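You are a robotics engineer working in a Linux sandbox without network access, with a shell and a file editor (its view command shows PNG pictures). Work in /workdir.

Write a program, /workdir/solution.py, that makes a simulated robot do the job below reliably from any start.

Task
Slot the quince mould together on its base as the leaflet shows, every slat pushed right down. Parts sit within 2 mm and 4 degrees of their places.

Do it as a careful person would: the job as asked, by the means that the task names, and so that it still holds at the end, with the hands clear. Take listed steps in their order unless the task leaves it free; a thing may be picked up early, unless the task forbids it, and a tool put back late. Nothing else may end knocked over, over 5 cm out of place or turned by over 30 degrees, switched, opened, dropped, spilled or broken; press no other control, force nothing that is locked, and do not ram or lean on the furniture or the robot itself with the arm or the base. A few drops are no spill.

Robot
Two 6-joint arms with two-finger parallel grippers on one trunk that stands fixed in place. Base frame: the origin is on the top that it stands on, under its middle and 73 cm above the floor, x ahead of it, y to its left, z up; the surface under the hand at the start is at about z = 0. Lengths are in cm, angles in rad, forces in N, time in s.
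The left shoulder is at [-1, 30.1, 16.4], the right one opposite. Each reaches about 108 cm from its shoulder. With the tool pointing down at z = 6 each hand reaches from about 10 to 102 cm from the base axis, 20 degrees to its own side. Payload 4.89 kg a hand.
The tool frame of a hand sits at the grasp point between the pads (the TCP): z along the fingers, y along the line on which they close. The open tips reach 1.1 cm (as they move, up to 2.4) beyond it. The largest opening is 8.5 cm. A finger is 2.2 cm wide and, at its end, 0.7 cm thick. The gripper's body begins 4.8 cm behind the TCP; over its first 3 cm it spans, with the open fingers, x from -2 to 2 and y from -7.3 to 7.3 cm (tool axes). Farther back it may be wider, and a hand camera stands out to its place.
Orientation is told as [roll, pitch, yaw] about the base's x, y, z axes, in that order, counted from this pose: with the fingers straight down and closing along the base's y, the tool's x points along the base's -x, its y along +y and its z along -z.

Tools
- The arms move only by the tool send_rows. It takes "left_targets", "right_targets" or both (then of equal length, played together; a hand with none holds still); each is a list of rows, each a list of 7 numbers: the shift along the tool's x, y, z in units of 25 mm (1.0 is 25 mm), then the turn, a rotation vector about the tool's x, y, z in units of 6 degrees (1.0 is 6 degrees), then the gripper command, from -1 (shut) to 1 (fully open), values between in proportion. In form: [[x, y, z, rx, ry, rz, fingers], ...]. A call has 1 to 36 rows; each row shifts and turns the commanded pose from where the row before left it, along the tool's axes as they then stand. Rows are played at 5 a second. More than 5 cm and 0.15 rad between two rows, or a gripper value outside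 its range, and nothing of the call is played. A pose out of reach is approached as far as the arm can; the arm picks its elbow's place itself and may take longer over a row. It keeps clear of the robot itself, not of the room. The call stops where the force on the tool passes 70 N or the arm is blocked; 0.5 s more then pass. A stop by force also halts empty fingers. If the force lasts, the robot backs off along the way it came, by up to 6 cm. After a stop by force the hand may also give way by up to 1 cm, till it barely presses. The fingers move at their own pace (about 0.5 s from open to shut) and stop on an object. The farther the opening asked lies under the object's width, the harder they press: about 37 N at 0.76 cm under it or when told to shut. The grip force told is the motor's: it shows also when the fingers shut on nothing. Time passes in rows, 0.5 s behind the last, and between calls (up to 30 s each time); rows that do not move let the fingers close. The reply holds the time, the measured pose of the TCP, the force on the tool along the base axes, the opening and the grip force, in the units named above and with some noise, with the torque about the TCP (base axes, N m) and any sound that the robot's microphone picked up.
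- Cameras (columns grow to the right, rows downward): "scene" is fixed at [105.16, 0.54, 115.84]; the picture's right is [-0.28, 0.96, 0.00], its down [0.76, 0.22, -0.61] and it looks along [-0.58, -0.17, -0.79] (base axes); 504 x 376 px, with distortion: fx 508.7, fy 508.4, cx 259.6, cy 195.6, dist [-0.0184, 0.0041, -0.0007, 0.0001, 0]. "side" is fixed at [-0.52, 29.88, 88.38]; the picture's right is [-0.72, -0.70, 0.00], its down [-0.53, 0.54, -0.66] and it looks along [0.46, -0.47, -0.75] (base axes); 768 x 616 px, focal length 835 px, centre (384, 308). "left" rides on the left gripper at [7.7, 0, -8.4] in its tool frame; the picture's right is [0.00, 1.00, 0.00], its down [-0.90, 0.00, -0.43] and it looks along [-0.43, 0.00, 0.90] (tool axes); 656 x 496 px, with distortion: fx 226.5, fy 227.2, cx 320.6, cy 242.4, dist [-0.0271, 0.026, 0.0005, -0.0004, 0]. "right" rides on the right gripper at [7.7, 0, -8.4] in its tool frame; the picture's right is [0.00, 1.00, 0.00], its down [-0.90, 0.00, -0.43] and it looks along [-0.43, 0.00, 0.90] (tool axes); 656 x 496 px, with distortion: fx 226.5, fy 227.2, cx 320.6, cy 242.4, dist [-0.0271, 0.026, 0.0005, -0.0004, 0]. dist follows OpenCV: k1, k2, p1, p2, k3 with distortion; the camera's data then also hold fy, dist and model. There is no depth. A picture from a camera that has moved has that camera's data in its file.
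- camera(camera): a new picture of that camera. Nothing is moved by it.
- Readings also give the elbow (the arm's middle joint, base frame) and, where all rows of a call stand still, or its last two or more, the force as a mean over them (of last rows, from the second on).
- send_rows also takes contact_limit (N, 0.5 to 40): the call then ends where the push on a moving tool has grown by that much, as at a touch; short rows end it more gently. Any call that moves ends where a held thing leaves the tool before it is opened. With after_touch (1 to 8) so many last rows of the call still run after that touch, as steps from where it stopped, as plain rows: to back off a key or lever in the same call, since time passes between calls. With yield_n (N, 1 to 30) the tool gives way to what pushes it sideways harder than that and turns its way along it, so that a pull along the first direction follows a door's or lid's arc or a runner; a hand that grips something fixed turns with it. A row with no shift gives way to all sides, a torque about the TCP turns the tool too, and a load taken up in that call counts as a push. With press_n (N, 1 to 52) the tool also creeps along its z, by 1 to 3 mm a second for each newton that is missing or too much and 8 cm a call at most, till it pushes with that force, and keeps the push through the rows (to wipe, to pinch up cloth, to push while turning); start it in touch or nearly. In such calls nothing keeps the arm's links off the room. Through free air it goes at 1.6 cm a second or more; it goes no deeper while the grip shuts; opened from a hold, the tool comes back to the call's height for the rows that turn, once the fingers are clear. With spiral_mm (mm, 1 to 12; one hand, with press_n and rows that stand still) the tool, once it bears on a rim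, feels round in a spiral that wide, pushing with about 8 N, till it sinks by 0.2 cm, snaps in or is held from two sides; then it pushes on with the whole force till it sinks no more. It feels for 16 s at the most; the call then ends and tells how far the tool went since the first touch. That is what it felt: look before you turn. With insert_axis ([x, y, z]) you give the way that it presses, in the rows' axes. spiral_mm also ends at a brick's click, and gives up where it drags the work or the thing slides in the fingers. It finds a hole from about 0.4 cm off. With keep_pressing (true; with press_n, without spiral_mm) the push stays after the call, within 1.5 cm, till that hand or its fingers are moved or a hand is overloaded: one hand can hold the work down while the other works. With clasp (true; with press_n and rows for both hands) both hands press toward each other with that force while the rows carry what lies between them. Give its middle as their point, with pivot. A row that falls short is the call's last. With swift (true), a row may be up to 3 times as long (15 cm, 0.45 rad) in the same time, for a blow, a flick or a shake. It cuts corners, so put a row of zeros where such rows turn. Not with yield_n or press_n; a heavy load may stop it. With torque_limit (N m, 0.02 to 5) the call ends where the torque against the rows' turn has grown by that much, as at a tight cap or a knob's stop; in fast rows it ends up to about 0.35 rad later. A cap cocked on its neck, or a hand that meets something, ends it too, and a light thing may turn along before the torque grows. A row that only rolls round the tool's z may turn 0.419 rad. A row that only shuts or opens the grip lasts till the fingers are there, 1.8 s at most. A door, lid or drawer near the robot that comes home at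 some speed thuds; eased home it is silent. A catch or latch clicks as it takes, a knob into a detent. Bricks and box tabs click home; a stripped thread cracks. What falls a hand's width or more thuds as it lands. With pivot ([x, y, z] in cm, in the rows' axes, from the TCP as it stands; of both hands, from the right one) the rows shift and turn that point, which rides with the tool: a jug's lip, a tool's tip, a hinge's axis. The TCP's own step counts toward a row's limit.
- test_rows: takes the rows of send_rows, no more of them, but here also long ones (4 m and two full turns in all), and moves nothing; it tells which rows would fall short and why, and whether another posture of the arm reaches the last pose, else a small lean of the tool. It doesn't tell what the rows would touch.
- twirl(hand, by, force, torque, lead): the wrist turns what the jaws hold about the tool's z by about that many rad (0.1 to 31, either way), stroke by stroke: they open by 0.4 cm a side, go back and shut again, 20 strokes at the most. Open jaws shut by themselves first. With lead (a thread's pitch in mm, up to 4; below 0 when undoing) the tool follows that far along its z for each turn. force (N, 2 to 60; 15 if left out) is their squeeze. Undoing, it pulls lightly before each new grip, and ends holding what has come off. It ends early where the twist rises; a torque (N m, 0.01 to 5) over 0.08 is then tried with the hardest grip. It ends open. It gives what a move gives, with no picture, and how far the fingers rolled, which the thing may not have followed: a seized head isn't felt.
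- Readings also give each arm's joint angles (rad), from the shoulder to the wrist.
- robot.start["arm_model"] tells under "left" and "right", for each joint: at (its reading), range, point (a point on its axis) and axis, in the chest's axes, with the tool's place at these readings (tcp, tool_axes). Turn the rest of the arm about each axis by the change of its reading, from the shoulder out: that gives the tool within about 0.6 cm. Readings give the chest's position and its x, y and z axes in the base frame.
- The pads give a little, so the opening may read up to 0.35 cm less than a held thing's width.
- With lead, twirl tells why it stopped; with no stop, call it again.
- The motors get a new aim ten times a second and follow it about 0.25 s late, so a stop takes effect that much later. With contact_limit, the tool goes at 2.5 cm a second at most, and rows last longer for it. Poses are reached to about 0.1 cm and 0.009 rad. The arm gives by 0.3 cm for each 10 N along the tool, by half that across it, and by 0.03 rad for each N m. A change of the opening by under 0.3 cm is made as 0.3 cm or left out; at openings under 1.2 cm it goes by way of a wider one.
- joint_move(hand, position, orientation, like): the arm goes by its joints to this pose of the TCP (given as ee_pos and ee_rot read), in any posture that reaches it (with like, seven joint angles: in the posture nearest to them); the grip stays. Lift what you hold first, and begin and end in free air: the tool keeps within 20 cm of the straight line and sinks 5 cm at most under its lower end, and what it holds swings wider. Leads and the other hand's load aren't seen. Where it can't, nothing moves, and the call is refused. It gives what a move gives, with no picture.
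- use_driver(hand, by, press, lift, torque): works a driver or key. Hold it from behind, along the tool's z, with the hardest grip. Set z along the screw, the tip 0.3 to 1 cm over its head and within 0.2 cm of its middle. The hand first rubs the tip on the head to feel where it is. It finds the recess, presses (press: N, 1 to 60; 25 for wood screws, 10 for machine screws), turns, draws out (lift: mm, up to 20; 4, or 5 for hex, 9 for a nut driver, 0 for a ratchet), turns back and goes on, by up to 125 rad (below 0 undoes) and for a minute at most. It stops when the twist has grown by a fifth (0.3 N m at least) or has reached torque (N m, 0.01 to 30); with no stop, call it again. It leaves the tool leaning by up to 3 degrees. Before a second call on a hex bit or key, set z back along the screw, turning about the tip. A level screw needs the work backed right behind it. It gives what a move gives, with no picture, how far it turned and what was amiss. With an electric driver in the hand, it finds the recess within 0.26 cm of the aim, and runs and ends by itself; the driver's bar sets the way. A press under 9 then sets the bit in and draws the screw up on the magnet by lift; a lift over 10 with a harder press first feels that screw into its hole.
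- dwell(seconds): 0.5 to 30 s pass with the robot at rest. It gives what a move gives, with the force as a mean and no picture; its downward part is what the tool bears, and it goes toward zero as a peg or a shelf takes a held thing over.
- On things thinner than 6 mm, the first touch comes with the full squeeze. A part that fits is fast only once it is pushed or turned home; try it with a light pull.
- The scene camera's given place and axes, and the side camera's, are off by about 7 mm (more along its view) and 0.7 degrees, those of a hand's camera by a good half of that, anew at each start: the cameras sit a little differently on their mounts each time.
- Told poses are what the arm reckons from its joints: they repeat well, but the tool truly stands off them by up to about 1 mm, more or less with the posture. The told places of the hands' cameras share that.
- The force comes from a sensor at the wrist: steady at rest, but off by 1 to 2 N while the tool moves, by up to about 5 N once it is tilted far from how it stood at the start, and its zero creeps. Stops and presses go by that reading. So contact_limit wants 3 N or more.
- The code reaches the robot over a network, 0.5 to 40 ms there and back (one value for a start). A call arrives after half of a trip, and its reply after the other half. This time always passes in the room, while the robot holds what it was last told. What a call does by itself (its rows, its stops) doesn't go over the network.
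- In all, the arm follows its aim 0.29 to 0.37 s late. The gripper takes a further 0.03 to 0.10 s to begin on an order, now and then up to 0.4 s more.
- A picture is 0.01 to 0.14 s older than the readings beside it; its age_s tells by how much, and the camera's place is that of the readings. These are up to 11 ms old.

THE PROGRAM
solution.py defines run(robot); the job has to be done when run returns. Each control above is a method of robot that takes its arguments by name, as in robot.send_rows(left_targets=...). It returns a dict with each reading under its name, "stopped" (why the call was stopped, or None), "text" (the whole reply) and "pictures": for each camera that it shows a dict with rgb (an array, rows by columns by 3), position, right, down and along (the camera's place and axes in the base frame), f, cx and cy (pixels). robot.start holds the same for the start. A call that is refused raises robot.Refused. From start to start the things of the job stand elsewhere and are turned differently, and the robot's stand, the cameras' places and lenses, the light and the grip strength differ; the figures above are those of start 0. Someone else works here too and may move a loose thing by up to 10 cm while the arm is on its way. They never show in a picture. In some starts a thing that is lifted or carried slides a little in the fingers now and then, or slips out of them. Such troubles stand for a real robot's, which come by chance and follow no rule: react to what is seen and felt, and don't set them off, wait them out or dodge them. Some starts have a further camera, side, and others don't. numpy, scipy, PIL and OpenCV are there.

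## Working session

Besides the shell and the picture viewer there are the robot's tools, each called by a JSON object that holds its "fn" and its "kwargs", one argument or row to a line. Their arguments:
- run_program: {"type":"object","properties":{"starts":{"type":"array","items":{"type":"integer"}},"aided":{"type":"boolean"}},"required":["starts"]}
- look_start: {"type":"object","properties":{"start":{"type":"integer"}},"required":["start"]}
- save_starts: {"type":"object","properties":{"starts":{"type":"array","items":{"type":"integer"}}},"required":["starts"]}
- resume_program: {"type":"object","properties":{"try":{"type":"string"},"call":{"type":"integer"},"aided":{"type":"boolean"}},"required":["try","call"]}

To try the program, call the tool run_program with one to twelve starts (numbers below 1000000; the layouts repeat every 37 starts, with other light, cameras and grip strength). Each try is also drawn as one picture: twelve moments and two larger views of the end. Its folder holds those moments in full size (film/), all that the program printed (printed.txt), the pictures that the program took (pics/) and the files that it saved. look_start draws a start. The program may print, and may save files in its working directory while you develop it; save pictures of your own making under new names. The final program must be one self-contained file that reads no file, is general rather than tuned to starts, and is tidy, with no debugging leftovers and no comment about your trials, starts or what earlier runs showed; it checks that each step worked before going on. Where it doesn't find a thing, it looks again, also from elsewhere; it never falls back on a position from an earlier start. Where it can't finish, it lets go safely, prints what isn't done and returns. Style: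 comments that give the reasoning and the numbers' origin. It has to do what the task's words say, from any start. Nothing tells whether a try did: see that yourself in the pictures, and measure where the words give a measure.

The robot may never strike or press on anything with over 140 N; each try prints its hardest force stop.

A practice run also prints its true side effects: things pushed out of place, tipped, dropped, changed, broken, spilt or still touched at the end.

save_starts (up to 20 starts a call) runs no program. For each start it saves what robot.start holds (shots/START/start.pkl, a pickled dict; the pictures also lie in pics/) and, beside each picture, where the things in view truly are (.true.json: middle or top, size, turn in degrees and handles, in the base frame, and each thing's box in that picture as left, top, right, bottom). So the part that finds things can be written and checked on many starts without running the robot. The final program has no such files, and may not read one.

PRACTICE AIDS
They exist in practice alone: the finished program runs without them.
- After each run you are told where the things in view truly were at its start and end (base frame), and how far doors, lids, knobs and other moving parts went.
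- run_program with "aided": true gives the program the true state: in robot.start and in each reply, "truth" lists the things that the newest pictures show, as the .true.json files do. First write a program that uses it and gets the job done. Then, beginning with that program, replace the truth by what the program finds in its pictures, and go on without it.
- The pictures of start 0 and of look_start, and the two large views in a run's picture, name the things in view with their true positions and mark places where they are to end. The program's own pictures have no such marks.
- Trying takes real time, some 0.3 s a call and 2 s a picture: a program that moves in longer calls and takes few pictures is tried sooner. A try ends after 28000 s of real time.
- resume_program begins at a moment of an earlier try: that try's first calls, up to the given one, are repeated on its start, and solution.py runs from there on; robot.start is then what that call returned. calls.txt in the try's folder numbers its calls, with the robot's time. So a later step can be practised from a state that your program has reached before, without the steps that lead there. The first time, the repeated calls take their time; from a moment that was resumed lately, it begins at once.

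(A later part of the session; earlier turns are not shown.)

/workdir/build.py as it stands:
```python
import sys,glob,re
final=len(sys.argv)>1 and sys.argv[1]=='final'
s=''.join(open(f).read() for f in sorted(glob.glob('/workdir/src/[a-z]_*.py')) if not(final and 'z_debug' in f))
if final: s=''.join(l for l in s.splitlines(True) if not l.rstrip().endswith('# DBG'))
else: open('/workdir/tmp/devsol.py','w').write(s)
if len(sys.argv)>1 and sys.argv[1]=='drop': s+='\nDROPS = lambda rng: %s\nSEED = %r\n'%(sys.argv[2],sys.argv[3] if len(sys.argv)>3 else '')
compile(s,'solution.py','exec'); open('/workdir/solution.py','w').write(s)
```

```bash
cd /workdir
grep -vE "^ (spot|err)" runs/011_start6/log.txt | cut -c1-125 | tail -32; for k in 10 14 7; do grep -E "SETBACK|NOTE|STOP|no reach|pushed|SEATED|slid|  down" runs/011_start$k/log.txt | cut -c1-118 | awk '{printf "%s\n",$0}' | head -26; echo; done | head -60
```

```text
  load [-0.2  0.5 -0.1] 0.3
  slid [1.9 3.5 1.1] 4.0
  load [1.8 3.1 0.4] 3.6
  down 0.03
SEATED? first side rail [25] (-0.05 -0.03 0.02 | -0.0 0.1 -0.1) [0.054 0.039 0.038] 0.88 207
 part 27 (-0.03 -0.01 0.04 | 0.0 -0.1 -0.1) 0.75 150
 grasp 28 (-0.02 0.04 0.73 | -0.3 -0.2 0.0) 0.77 w 0.99
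 grasp 29 (-0.02 0.04 0.73 | -0.3 -0.3 0.1) 0.67 w 0.99
 grasp 30 (-0.02 0.04 0.73 | -0.3 -0.3 0.1) 0.84 w 0.99
  load [0.  0.8 0.3] 0.7
  slid [ 1.9  2.3 -1.1] 3.0
  load [ 1.7  1.9 -0.6] 2.5
  down 0.04
SEATED? second side rail [31] (-0.07 0.07 0.03 | 0.0 0.0 0.0) [0.07  0.069 0.029] 0.94 218
 part 34 (-0.02 0.02 0.00 | 0.0 -0.1 -0.1) 0.81 91
 grasp 35 (-2.58 0.03 0.52 | -0.0 -0.1 -0.1) 0.72 w 0.6
 grasp 36 (-2.59 0.03 0.49 | -0.0 -0.1 0.0) 0.77 w 0.6
 grasp 37 (-2.59 0.04 0.49 | -0.0 -0.1 0.1) 0.8 w 0.6
  down -0.03
  pushed 12 0.07 [-0.3 -0.1  2. ]
SEATED? first thin slat [38] (-0.00 -0.04 -0.06 | 0.0 -0.2 -0.1) [0.002 0.047 0.076] 0.79 89
 part 40 (-0.01 -0.01 -0.04 | 0.0 -0.1 -0.1) 0.82 92
 grasp 41 (-2.66 0.04 0.51 | -0.3 0.1 -0.0) 0.77 w 0.6
 grasp 42 (-2.67 0.01 0.43 | -0.3 -2.3 0.3) 0.56 w 0.6
 grasp 43 (-2.68 0.01 0.37 | -0.3 -2.2 0.3) 0.69 w 0.6
  down 0.03
  pushed 12 0.1 [-0.7 -0.1  1.2]
SEATED? second thin slat [44] (0.05 -0.08 -0.02 | 0.0 -0.6 -0.2) [0.052 0.095 0.077] 0.83 93
 part 46 (-0.00 0.03 0.00 | 0.0 0.2 0.0) 0.83 99
 grasp 47 (-2.58 0.04 0.50 | 0.0 0.3 -0.0) 0.77 w 0.99
STOP 234.4 stopped in row 5 (right hand): the held thing left the tool; the commanded pose is now the measured one
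SETBACK first end slat Dropped()
  slid [-0.6  5.3  1.2] 5.3
  down 0.06
SEATED? middle rail [20] (0.06 0.03 -0.01 | -0.0 0.3 -0.0) [0.061 0.044 0.078] 0.76 141
  slid [-1.2  2.6  0.7] 2.6
  down 0.02
SEATED? first side rail [27] (0.06 -0.03 0.02 | 0.0 0.2 0.1) [0.059 0.062 0.064] 0.88 207
  slid [ 0.7  2.9 -0.1] 2.9
  down 0.03
SEATED? second side rail [33] (0.06 0.04 -0.00 | 0.0 0.4 0.1) [0.061 0.053 0.077] 0.88 211
  no reach right (26.56 -34.73 4.80 | 0.0 0.0 -0.1) (row 4: the arm would meet the robot's body; short by 4.7 cm and 0
  down -0.04
  pushed 12 0.11 [ 0.2 -0.2  1.6]
SEATED? first thin slat [41] (-0.04 -0.02 -0.02 | -0.0 0.5 -0.2) [0.044 0.035 0.064] 0.86 96
  no reach right (26.55 -39.49 4.80 | 0.0 0.0 -0.1) (row 6: the arm would meet the robot's body; short by 4.1 cm and 0
  down 0.0
  pushed 12 0.09 [ 0.4 -0.7  1.6]
SEATED? second thin slat [48] (-0.01 -0.03 -0.01 | 0.0 0.2 0.1) [0.009 0.038 0.03 ] 0.91 101
  down -0.0
  pushed 12 0.08 [ 0.2 -0.7  1.2]
SEATED? first end slat [55] (0.02 -0.01 0.03 | -0.0 0.4 -0.3) [0.017 0.036 0.068] 0.99 115
  no reach right (26.54 -44.32 4.80 | 0.0 0.0 0.0) (row 6: the arm would meet the robot's body; short by 2.0 cm and 0.
  down 0.02
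  pushed 12 0.06 [ 0.3 -0.7  1.1]
SEATED? second end slat [61] (-0.01 -0.06 0.04 | -0.0 0.3 -0.1) [0.005 0.064 0.072] 0.96 112

  slid [-0.7 -3.   0. ] 3.0
  down 0.03
SEATED? middle rail [17] (-0.06 0.01 -0.02 | -0.0 -0.2 0.1) [0.056 0.042 0.056] 0.54 118
  slid [ 0.2 -2.8  0.4] 2.8
  down -0.03
SEATED? first side rail [23] (-0.06 0.01 0.04 | 0.0 -0.3 -0.2) [0.057 0.045 0.094] 0.78 193
  slid [ 0.4 -3.2  0.2] 3.2
  down -0.0
SEATED? second side rail [33] (-0.08 -0.01 -0.02 | -0.0 -0.1 0.0) [0.076 0.02  0.043] 0.73 178
  down -0.07
  pushed 12 0.09 [0.7 0.  1.9]
SEATED? first thin slat [40] (0.01 -0.02 -0.06 | 0.0 0.4 0.0) [0.015 0.023 0.095] 0.89 99
  down -0.03
  pushed 12 0.09 [-0.4 -0.2  1.6]
SEATED? second thin slat [46] (0.04 -0.04 -0.07 | -0.0 0.1 -0.2) [0.042 0.061 0.08 ] 0.9 100
  down -0.01
  pushed 12 0.09 [0.9 0.4 0.6]
SEATED? first end slat [52] (0.08 -0.01 0.09 | -0.0 -0.1 0.1) [0.082 0.022 0.097] 0.89 113
  down -0.04
  pushed 12 0.08 [0.6 0.1 0.3]
SEATED? second end slat [59] (0.04 0.04 0.06 | -0.0 0.0 -0.0) [0.04  0.041 0.061] 0.94 110

  slid [0.2 2.4 0.4] 2.4
  down 0.04
SEATED? middle rail [27] (-0.06 0.04 -0.01 | -0.0 -0.3 0.1) [0.056 0.053 0.057] 0.75 148
  slid [-0.2  1.  -0.4] 1.0
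  slid [0.3 7.2 1.5] 7.2
  down 0.04
SEATED? first side rail [33] (-0.07 0.04 0.03 | 0.0 -0.1 -0.0) [0.066 0.051 0.059] 0.82 205
  slid [0.7 3.6 1.3] 3.7
  down 0.0
SEATED? second side rail [40] (-0.07 0.05 0.03 | -0.0 -0.0 0.0) [0.068 0.052 0.035] 0.97 222
  down -0.05
  pushed 12 0.07 [0.8 0.1 1.4]
SEATED? first thin slat [47] (-0.06 -0.01 -0.08 | -0.0 -0.2 0.0) [0.063 0.015 0.099] 0.67 77
```

```bash
cd /workdir && python3 build.py drop "[rng.randrange(7)]" a
```

```text
(no output)
```

{"fn": "run_program", "kwargs": {
  "starts": [18,19,20,21,22,23,24,25,26,30,32,36],
  "aided": true
}}

```text
start 18: the program ran to its end; ended at 84 s after 57 calls; force stops 0; side effects: none; picture: runs/012_start18/film.png
truly, at the start (base frame, cm): mould base middle [27.8, -12.0, 1.3], turned -95.0 degrees; side rail middle [27.6, 21.2, 3.4], turned 0.0 degrees; middle rail middle [27.6, 16.4, 3.4], turned 0.0 degrees; side rail middle [27.6, 11.6, 3.4], turned 0.0 degrees; end slat middle [29.0, -29.8, 3.1], turned 0.0 degrees; thin slat middle [29.0, -34.6, 3.1], turned 0.0 degrees; thin slat middle [29.0, -39.4, 3.1], turned 0.0 degrees; end slat middle [29.0, -44.2, 3.1], turned 0.0 degrees; mould leaflet middle [50.5, -10.0, 13.3], turned -90.0 degrees; rail holder middle [27.6, 16.4, 0.9], turned -90.0 degrees; slat holder middle [29.0, -37.0, 0.9], turned -90.0 degrees
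truly, at the end (base frame, cm): mould base middle [27.8, -12.0, 1.3], turned -95.0 degrees; side rail middle [27.6, 21.2, 3.4], turned 0.0 degrees; middle rail middle [27.8, -11.8, 4.9], turned 85.0 degrees; side rail middle [27.6, 11.6, 3.4], turned 0.0 degrees; end slat middle [29.0, -29.8, 3.1], turned 0.0 degrees; thin slat middle [29.0, -34.6, 3.1], turned 0.0 degrees; thin slat middle [29.0, -39.4, 3.1], turned 0.0 degrees; end slat middle [29.0, -44.2, 3.1], turned 0.0 degrees; mould leaflet middle [50.5, -10.0, 13.3], turned -90.0 degrees; slat holder middle [29.0, -37.0, 0.9], turned -90.0 degrees; rail holder middle [27.6, 16.4, 0.9], turned -90.0 degrees
Not done: a part is loose

start 19: the program ran to its end; ended at 116 s after 82 calls; force stops 0; side effects: none; picture: runs/012_start19/film.png
truly, at the start (base frame, cm): mould base middle [33.9, -9.1, 1.3], turned -95.0 degrees; side rail middle [37.6, 21.2, 3.4], turned 0.0 degrees; middle rail middle [37.6, 16.4, 3.4], turned 0.0 degrees; side rail middle [37.6, 11.6, 3.4], turned 0.0 degrees; end slat middle [40.1, -28.6, 3.1], turned -12.0 degrees; thin slat middle [39.1, -33.3, 3.1], turned -12.0 degrees; thin slat middle [38.0, -38.0, 3.1], turned -12.0 degrees; end slat middle [37.0, -42.7, 3.1], turned -12.0 degrees; slat holder middle [38.5, -35.6, 0.9], turned -102.0 degrees; rail holder middle [37.6, 16.4, 0.9], turned -90.0 degrees; mould leaflet middle [61.2, -19.5, 13.3], turned -91.0 degrees
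truly, at the end (base frame, cm): mould base middle [33.9, -9.1, 1.3], turned -95.0 degrees; side rail middle [37.6, 21.2, 3.4], turned 0.0 degrees; middle rail middle [33.5, -9.1, 4.5], turned 85.0 degrees; side rail middle [42.7, -2.5, 3.1], turned 55.0 degrees; end slat middle [40.1, -28.6, 3.1], turned -12.0 degrees; thin slat middle [39.1, -33.3, 3.1], turned -12.0 degrees; thin slat middle [38.0, -38.0, 3.1], turned -12.0 degrees; end slat middle [37.0, -42.7, 3.1], turned -12.0 degrees; mould leaflet middle [61.2, -19.5, 13.3], turned -91.0 degrees; slat holder middle [38.5, -35.6, 0.9], turned -102.0 degrees; rail holder middle [37.6, 16.4, 0.9], turned -90.0 degrees
Not done: a part is loose

start 20: the program ran to its end; ended at 81 s after 56 calls; force stops 0; side effects: none; picture: runs/012_start20/film.png
truly, at the start (base frame, cm): mould base middle [32.7, -9.7, 1.3], turned -76.0 degrees; side rail middle [30.8, 20.9, 3.4], turned 8.0 degrees; middle rail middle [31.4, 16.2, 3.4], turned 8.0 degrees; side rail middle [32.1, 11.4, 3.4], turned 8.0 degrees; end slat middle [32.9, -30.0, 3.1], turned 0.0 degrees; thin slat middle [32.9, -34.8, 3.1], turned 0.0 degrees; thin slat middle [32.9, -39.6, 3.1], turned 0.0 degrees; end slat middle [32.9, -44.4, 3.1], turned 0.0 degrees; mould leaflet middle [56.3, -5.3, 13.3], turned -89.0 degrees; slat holder middle [32.9, -37.2, 0.9], turned -90.0 degrees; rail holder middle [31.4, 16.2, 0.9], turned -82.0 degrees
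truly, at the end (base frame, cm): mould base middle [32.7, -9.7, 1.3], turned -76.0 degrees; side rail middle [30.8, 20.9, 3.4], turned 8.0 degrees; middle rail middle [32.6, -9.2, 4.9], turned -77.0 degrees; side rail middle [32.1, 11.4, 3.4], turned 8.0 degrees; end slat middle [32.9, -30.0, 3.1], turned 0.0 degrees; thin slat middle [32.9, -34.8, 3.1], turned 0.0 degrees; thin slat middle [32.9, -39.6, 3.1], turned 0.0 degrees; end slat middle [32.9, -44.4, 3.1], turned 0.0 degrees; mould leaflet middle [56.3, -5.3, 13.3], turned -89.0 degrees; slat holder middle [32.9, -37.2, 0.9], turned -90.0 degrees; rail holder middle [31.4, 16.2, 0.9], turned -82.0 degrees
Not done: a part is loose

start 21: the program ran to its end; ended at 250 s after 188 calls; force stops 0; side effects: none; picture: runs/012_start21/film.png
truly, at the start (base frame, cm): mould base middle [33.3, -7.3, 1.3], turned -99.0 degrees; side rail middle [32.6, 21.2, 3.4], turned 0.0 degrees; middle rail middle [32.6, 16.4, 3.4], turned 0.0 degrees; side rail middle [32.6, 11.6, 3.4], turned 0.0 degrees; end slat middle [32.5, -28.1, 3.1], turned -3.0 degrees; thin slat middle [32.3, -32.9, 3.1], turned -3.0 degrees; thin slat middle [32.0, -37.7, 3.1], turned -3.0 degrees; end slat middle [31.8, -42.5, 3.1], turned -3.0 degrees; mould leaflet middle [55.5, -10.0, 13.3], turned -90.0 degrees; rail holder middle [32.6, 16.4, 0.9], turned -90.0 degrees
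truly, at the end (base frame, cm): mould base middle [33.3, -7.3, 1.3], turned -99.0 degrees; side rail middle [27.7, -6.5, 4.5], turned 82.0 degrees; middle rail middle [33.2, -7.3, 4.5], turned 82.0 degrees; side rail middle [38.8, -8.2, 4.5], turned 81.0 degrees; end slat middle [32.5, -28.1, 3.1], turned -3.0 degrees; thin slat middle [32.7, -10.4, 4.9], turned -9.0 degrees; thin slat middle [33.7, -4.3, 4.9], turned -9.0 degrees; end slat middle [31.8, -42.5, 3.1], turned -3.0 degrees; slat holder middle [32.2, -35.3, 0.9], turned -93.0 degrees; mould leaflet middle [55.5, -10.0, 13.3], turned -90.0 degrees
Not done: a part is loose

start 22: the program ran to its end; ended at 80 s after 57 calls; force stops 0; side effects: none; picture: runs/012_start22/film.png
truly, at the start (base frame, cm): mould base middle [27.9, -12.3, 1.3], turned -91.0 degrees; side rail middle [27.6, 21.2, 3.4], turned 0.0 degrees; middle rail middle [27.6, 16.4, 3.4], turned 0.0 degrees; side rail middle [27.6, 11.6, 3.4], turned 0.0 degrees; end slat middle [29.0, -29.8, 3.1], turned 0.0 degrees; thin slat middle [29.0, -34.6, 3.1], turned 0.0 degrees; thin slat middle [29.0, -39.4, 3.1], turned 0.0 degrees; end slat middle [29.0, -44.2, 3.1], turned 0.0 degrees; mould leaflet middle [50.5, -10.0, 13.3], turned -90.0 degrees; rail holder middle [27.6, 16.4, 0.9], turned -90.0 degrees; slat holder middle [29.0, -37.0, 0.9], turned -90.0 degrees
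truly, at the end (base frame, cm): mould base middle [27.9, -12.3, 1.3], turned -91.0 degrees; side rail middle [27.6, 21.5, 3.4], turned 0.0 degrees; middle rail middle [27.6, 18.5, 2.8], turned 0.0 degrees; side rail middle [27.6, 11.6, 3.4], turned 0.0 degrees; end slat middle [29.0, -29.8, 3.1], turned 0.0 degrees; thin slat middle [29.0, -34.6, 3.1], turned 0.0 degrees; thin slat middle [29.0, -39.4, 3.1], turned 0.0 degrees; end slat middle [29.0, -44.2, 3.1], turned 0.0 degrees; rail holder middle [27.6, 16.4, 0.9], turned -90.0 degrees; mould leaflet middle [50.5, -10.0, 13.3], turned -90.0 degrees; slat holder middle [29.0, -37.0, 0.9], turned -90.0 degrees
Not done: a part is loose

start 23: the program ran to its end; ended at 193 s after 146 calls; force stops 0; side effects: none; picture: runs/012_start23/film.png
truly, at the start (base frame, cm): mould base middle [31.6, -8.8, 1.3], turned -86.0 degrees; side rail middle [32.6, 21.2, 3.4], turned 0.0 degrees; middle rail middle [32.6, 16.4, 3.4], turned 0.0 degrees; side rail middle [32.6, 11.6, 3.4], turned 0.0 degrees; end slat middle [33.0, -29.4, 3.1], turned 5.0 degrees; thin slat middle [33.4, -34.1, 3.1], turned 5.0 degrees; thin slat middle [33.8, -38.9, 3.1], turned 5.0 degrees; end slat middle [34.3, -43.7, 3.1], turned 5.0 degrees; mould leaflet middle [56.2, -11.8, 13.3], turned -91.0 degrees; slat holder middle [33.6, -36.5, 0.9], turned -85.0 degrees; rail holder middle [32.6, 16.4, 0.9], turned -90.0 degrees
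truly, at the end (base frame, cm): mould base middle [31.6, -8.8, 1.3], turned -86.0 degrees; side rail middle [37.2, -8.3, 4.5], turned -85.0 degrees; middle rail middle [31.6, -8.7, 4.5], turned -85.0 degrees; side rail middle [26.0, -9.2, 4.5], turned -85.0 degrees; end slat middle [32.9, -29.3, 3.1], turned 5.0 degrees; thin slat middle [32.1, -15.5, 7.1], turned 4.0 degrees; thin slat middle [33.9, -38.9, 3.1], turned 5.0 degrees; end slat middle [34.3, -43.7, 3.1], turned 5.0 degrees; mould leaflet middle [56.2, -11.8, 13.3], turned -91.0 degrees; slat holder middle [33.6, -36.5, 0.9], turned -85.0 degrees; rail holder middle [32.6, 16.5, 0.9], turned -90.0 degrees
Not done: a part is loose

start 24: the program ran to its end; ended at 142 s after 111 calls; force stops 0; side effects: none; picture: runs/012_start24/film.png
truly, at the start (base frame, cm): mould base middle [27.9, -8.2, 1.3], turned 38.0 degrees; side rail middle [32.6, 21.2, 3.4], turned 0.0 degrees; middle rail middle [32.6, 16.4, 3.4], turned 0.0 degrees; side rail middle [32.6, 11.6, 3.4], turned 0.0 degrees; end slat middle [33.1, -29.6, 3.1], turned -5.0 degrees; thin slat middle [32.7, -34.3, 3.1], turned -5.0 degrees; thin slat middle [32.2, -39.1, 3.1], turned -5.0 degrees; end slat middle [31.7, -43.9, 3.1], turned -5.0 degrees; mould leaflet middle [55.5, -10.0, 13.3], turned -90.0 degrees; slat holder middle [32.4, -36.7, 0.9], turned -95.0 degrees; rail holder middle [32.6, 16.4, 0.9], turned -90.0 degrees
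truly, at the end (base frame, cm): mould base middle [27.9, -8.2, 1.3], turned 38.0 degrees; side rail middle [32.8, 21.2, 3.4], turned 0.0 degrees; middle rail middle [27.9, -8.2, 4.5], turned 38.0 degrees; side rail middle [31.3, -12.6, 4.5], turned 38.0 degrees; end slat middle [33.1, -29.6, 3.1], turned -5.0 degrees; thin slat middle [32.7, -34.3, 3.1], turned -5.0 degrees; thin slat middle [32.2, -39.1, 3.1], turned -5.0 degrees; end slat middle [31.7, -43.9, 3.1], turned -5.0 degrees; rail holder middle [32.6, 16.4, 0.9], turned -90.0 degrees; mould leaflet middle [55.5, -10.0, 13.3], turned -90.0 degrees; slat holder middle [32.4, -36.7, 0.9], turned -95.0 degrees
Not done: a part is loose

start 25: the program ran to its end; ended at 248 s after 182 calls; force stops 0; side effects: none; picture: runs/012_start25/film.png
truly, at the start (base frame, cm): mould base middle [31.1, -8.3, 1.3], turned 105.0 degrees; side rail middle [32.6, 21.2, 3.4], turned 0.0 degrees; middle rail middle [32.6, 16.4, 3.4], turned 0.0 degrees; side rail middle [32.6, 11.6, 3.4], turned 0.0 degrees; end slat middle [33.1, -27.8, 3.1], turned -4.0 degrees; thin slat middle [32.8, -32.6, 3.1], turned -4.0 degrees; thin slat middle [32.5, -37.4, 3.1], turned -4.0 degrees; end slat middle [32.2, -42.2, 3.1], turned -4.0 degrees; mould leaflet middle [55.5, -10.0, 13.3], turned -90.0 degrees; rail holder middle [32.6, 16.4, 0.9], turned -90.0 degrees; slat holder middle [32.6, -35.0, 0.9], turned -94.0 degrees
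truly, at the end (base frame, cm): mould base middle [31.1, -8.3, 1.3], turned 105.0 degrees; side rail middle [36.6, -6.9, 4.5], turned -75.0 degrees; middle rail middle [31.2, -8.3, 4.5], turned -75.0 degrees; side rail middle [25.7, -9.8, 4.5], turned -75.0 degrees; end slat middle [30.7, -6.6, 7.1], turned 15.0 degrees; thin slat middle [30.4, -5.4, 4.9], turned 15.0 degrees; thin slat middle [32.0, -11.3, 4.9], turned 15.0 degrees; end slat middle [32.2, -42.2, 3.1], turned -4.0 degrees; mould leaflet middle [55.5, -10.0, 13.3], turned -90.0 degrees; rail holder middle [32.6, 16.4, 0.9], turned -90.0 degrees; slat holder middle [32.6, -35.0, 0.9], turned -94.0 degrees
Not done: a part is loose

start 26: the program ran to its end; ended at 81 s after 57 calls; force stops 0; side effects: none; picture: runs/012_start26/film.png
truly, at the start (base frame, cm): mould base middle [28.8, -6.5, 1.3], turned -13.0 degrees; side rail middle [32.6, 21.2, 3.4], turned 0.0 degrees; middle rail middle [32.6, 16.4, 3.4], turned 0.0 degrees; side rail middle [32.6, 11.6, 3.4], turned 0.0 degrees; end slat middle [34.0, -27.3, 3.1], turned 3.0 degrees; thin slat middle [34.3, -32.1, 3.1], turned 3.0 degrees; thin slat middle [34.5, -36.9, 3.1], turned 3.0 degrees; end slat middle [34.8, -41.7, 3.1], turned 3.0 degrees; slat holder middle [34.4, -34.5, 0.9], turned -87.0 degrees; mould leaflet middle [55.5, -11.5, 13.3], turned -90.0 degrees; rail holder middle [32.6, 16.4, 0.9], turned -90.0 degrees
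truly, at the end (base frame, cm): mould base middle [28.8, -6.5, 1.3], turned -13.0 degrees; side rail middle [32.6, 21.3, 3.4], turned 0.0 degrees; middle rail middle [32.7, 16.5, 3.4], turned 0.0 degrees; side rail middle [32.6, 11.7, 3.4], turned 0.0 degrees; end slat middle [34.0, -27.3, 3.1], turned 3.0 degrees; thin slat middle [34.3, -32.1, 3.1], turned 3.0 degrees; thin slat middle [34.5, -36.9, 3.1], turned 3.0 degrees; end slat middle [34.8, -41.7, 3.1], turned 3.0 degrees; rail holder middle [32.6, 16.5, 0.9], turned -90.0 degrees; mould leaflet middle [55.5, -11.5, 13.3], turned -90.0 degrees; slat holder middle [34.4, -34.5, 0.9], turned -87.0 degrees
Not done: a part is loose

start 30: the program ran to its end; ended at 257 s after 190 calls; force stops 0; side effects: none; picture: runs/012_start30/film.png
truly, at the start (base frame, cm): mould base middle [29.4, -8.0, 1.3], turned 17.0 degrees; side rail middle [32.6, 21.2, 3.4], turned 0.0 degrees; middle rail middle [32.6, 16.4, 3.4], turned 0.0 degrees; side rail middle [32.6, 11.6, 3.4], turned 0.0 degrees; end slat middle [34.1, -29.9, 3.1], turned -13.0 degrees; thin slat middle [33.1, -34.6, 3.1], turned -13.0 degrees; thin slat middle [32.0, -39.3, 3.1], turned -13.0 degrees; end slat middle [30.9, -43.9, 3.1], turned -13.0 degrees; mould leaflet middle [55.5, -10.0, 13.3], turned -90.0 degrees; slat holder middle [32.5, -36.9, 0.9], turned -103.0 degrees; rail holder middle [32.6, 16.4, 0.9], turned -90.0 degrees
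truly, at the end (base frame, cm): mould base middle [29.4, -8.0, 1.3], turned 17.0 degrees; side rail middle [27.7, -2.7, 4.5], turned 17.0 degrees; middle rail middle [29.4, -8.0, 4.5], turned 17.0 degrees; side rail middle [31.0, -13.4, 4.5], turned 17.0 degrees; end slat middle [34.0, -29.9, 3.1], turned -13.0 degrees; thin slat middle [26.4, -9.0, 4.9], turned -73.0 degrees; thin slat middle [32.3, -7.1, 4.9], turned -73.0 degrees; end slat middle [30.9, -44.0, 3.1], turned -13.0 degrees; slat holder middle [32.5, -37.0, 0.9], turned -103.0 degrees; mould leaflet middle [55.5, -10.0, 13.3], turned -90.0 degrees
Not done: a part is loose

start 32: the program ran to its end; ended at 203 s after 150 calls; force stops 0; side effects: none; picture: runs/012_start32/film.png
truly, at the start (base frame, cm): mould base middle [28.4, -10.9, 1.3], turned 40.0 degrees; side rail middle [32.6, 21.2, 3.4], turned 0.0 degrees; middle rail middle [32.6, 16.4, 3.4], turned 0.0 degrees; side rail middle [32.6, 11.6, 3.4], turned 0.0 degrees; end slat middle [34.0, -29.8, 3.1], turned 0.0 degrees; thin slat middle [34.0, -34.6, 3.1], turned 0.0 degrees; thin slat middle [34.0, -39.4, 3.1], turned 0.0 degrees; end slat middle [34.0, -44.2, 3.1], turned 0.0 degrees; mould leaflet middle [56.3, -10.3, 13.3], turned -90.0 degrees; slat holder middle [34.0, -37.0, 0.9], turned -90.0 degrees; rail holder middle [32.6, 16.4, 0.9], turned -90.0 degrees
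truly, at the end (base frame, cm): mould base middle [28.3, -11.0, 1.3], turned 40.0 degrees; side rail middle [24.7, -6.7, 4.5], turned 40.0 degrees; middle rail middle [28.3, -11.0, 4.5], turned 40.0 degrees; side rail middle [31.9, -15.3, 4.5], turned 40.0 degrees; end slat middle [34.0, -29.8, 3.1], turned 0.0 degrees; thin slat middle [26.1, -12.9, 6.7], turned -50.0 degrees; thin slat middle [34.0, -39.4, 3.1], turned 0.0 degrees; end slat middle [34.0, -44.2, 3.1], turned 0.0 degrees; slat holder middle [34.0, -37.0, 0.9], turned -90.0 degrees; mould leaflet middle [56.3, -10.3, 13.3], turned -90.0 degrees; rail holder middle [32.6, 16.4, 0.9], turned -90.0 degrees
Not done: a part is loose

start 36: the program ran to its end; ended at 78 s after 56 calls; force stops 0; side effects: none; picture: runs/012_start36/film.png
truly, at the start (base frame, cm): mould base middle [26.6, -11.7, 1.3], turned -154.0 degrees; side rail middle [32.0, 21.1, 3.4], turned 0.0 degrees; middle rail middle [32.0, 16.3, 3.4], turned 0.0 degrees; side rail middle [32.1, 11.5, 3.4], turned 0.0 degrees; end slat middle [34.0, -29.8, 3.1], turned 0.0 degrees; thin slat middle [34.0, -34.6, 3.1], turned 0.0 degrees; thin slat middle [34.0, -39.4, 3.1], turned 0.0 degrees; end slat middle [34.0, -44.2, 3.1], turned 0.0 degrees; mould leaflet middle [55.5, -10.0, 13.3], turned -90.0 degrees; rail holder middle [32.0, 16.3, 0.9], turned -90.0 degrees; slat holder middle [34.0, -37.0, 0.9], turned -90.0 degrees
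truly, at the end (base frame, cm): mould base middle [26.6, -11.7, 1.3], turned -154.0 degrees; side rail middle [32.0, 21.1, 3.4], turned 0.0 degrees; middle rail middle [32.0, 14.2, 2.8], turned 0.0 degrees; side rail middle [32.1, 11.2, 3.4], turned 0.0 degrees; end slat middle [34.0, -29.8, 3.1], turned 0.0 degrees; thin slat middle [34.0, -34.6, 3.1], turned 0.0 degrees; thin slat middle [34.0, -39.4, 3.1], turned 0.0 degrees; end slat middle [34.0, -44.2, 3.1], turned 0.0 degrees; rail holder middle [32.0, 16.3, 0.9], turned -90.0 degrees; mould leaflet middle [55.5, -10.0, 13.3], turned -90.0 degrees; slat holder middle [34.0, -37.0, 0.9], turned -90.0 degrees
Not done: a part is loose
```

```bash
cd /workdir && ls && wc -l src/*.py
```

```text
build.py
dbg.py
lib0.py
mont.py
pics
runs
shots
solution.py
src
start0
tmp
vis0.py
  375 src/a_geom.py
  133 src/b_scene.py
  122 src/d_arm.py
  277 src/e_task.py
   67 src/z_debug.py
  974 total
```

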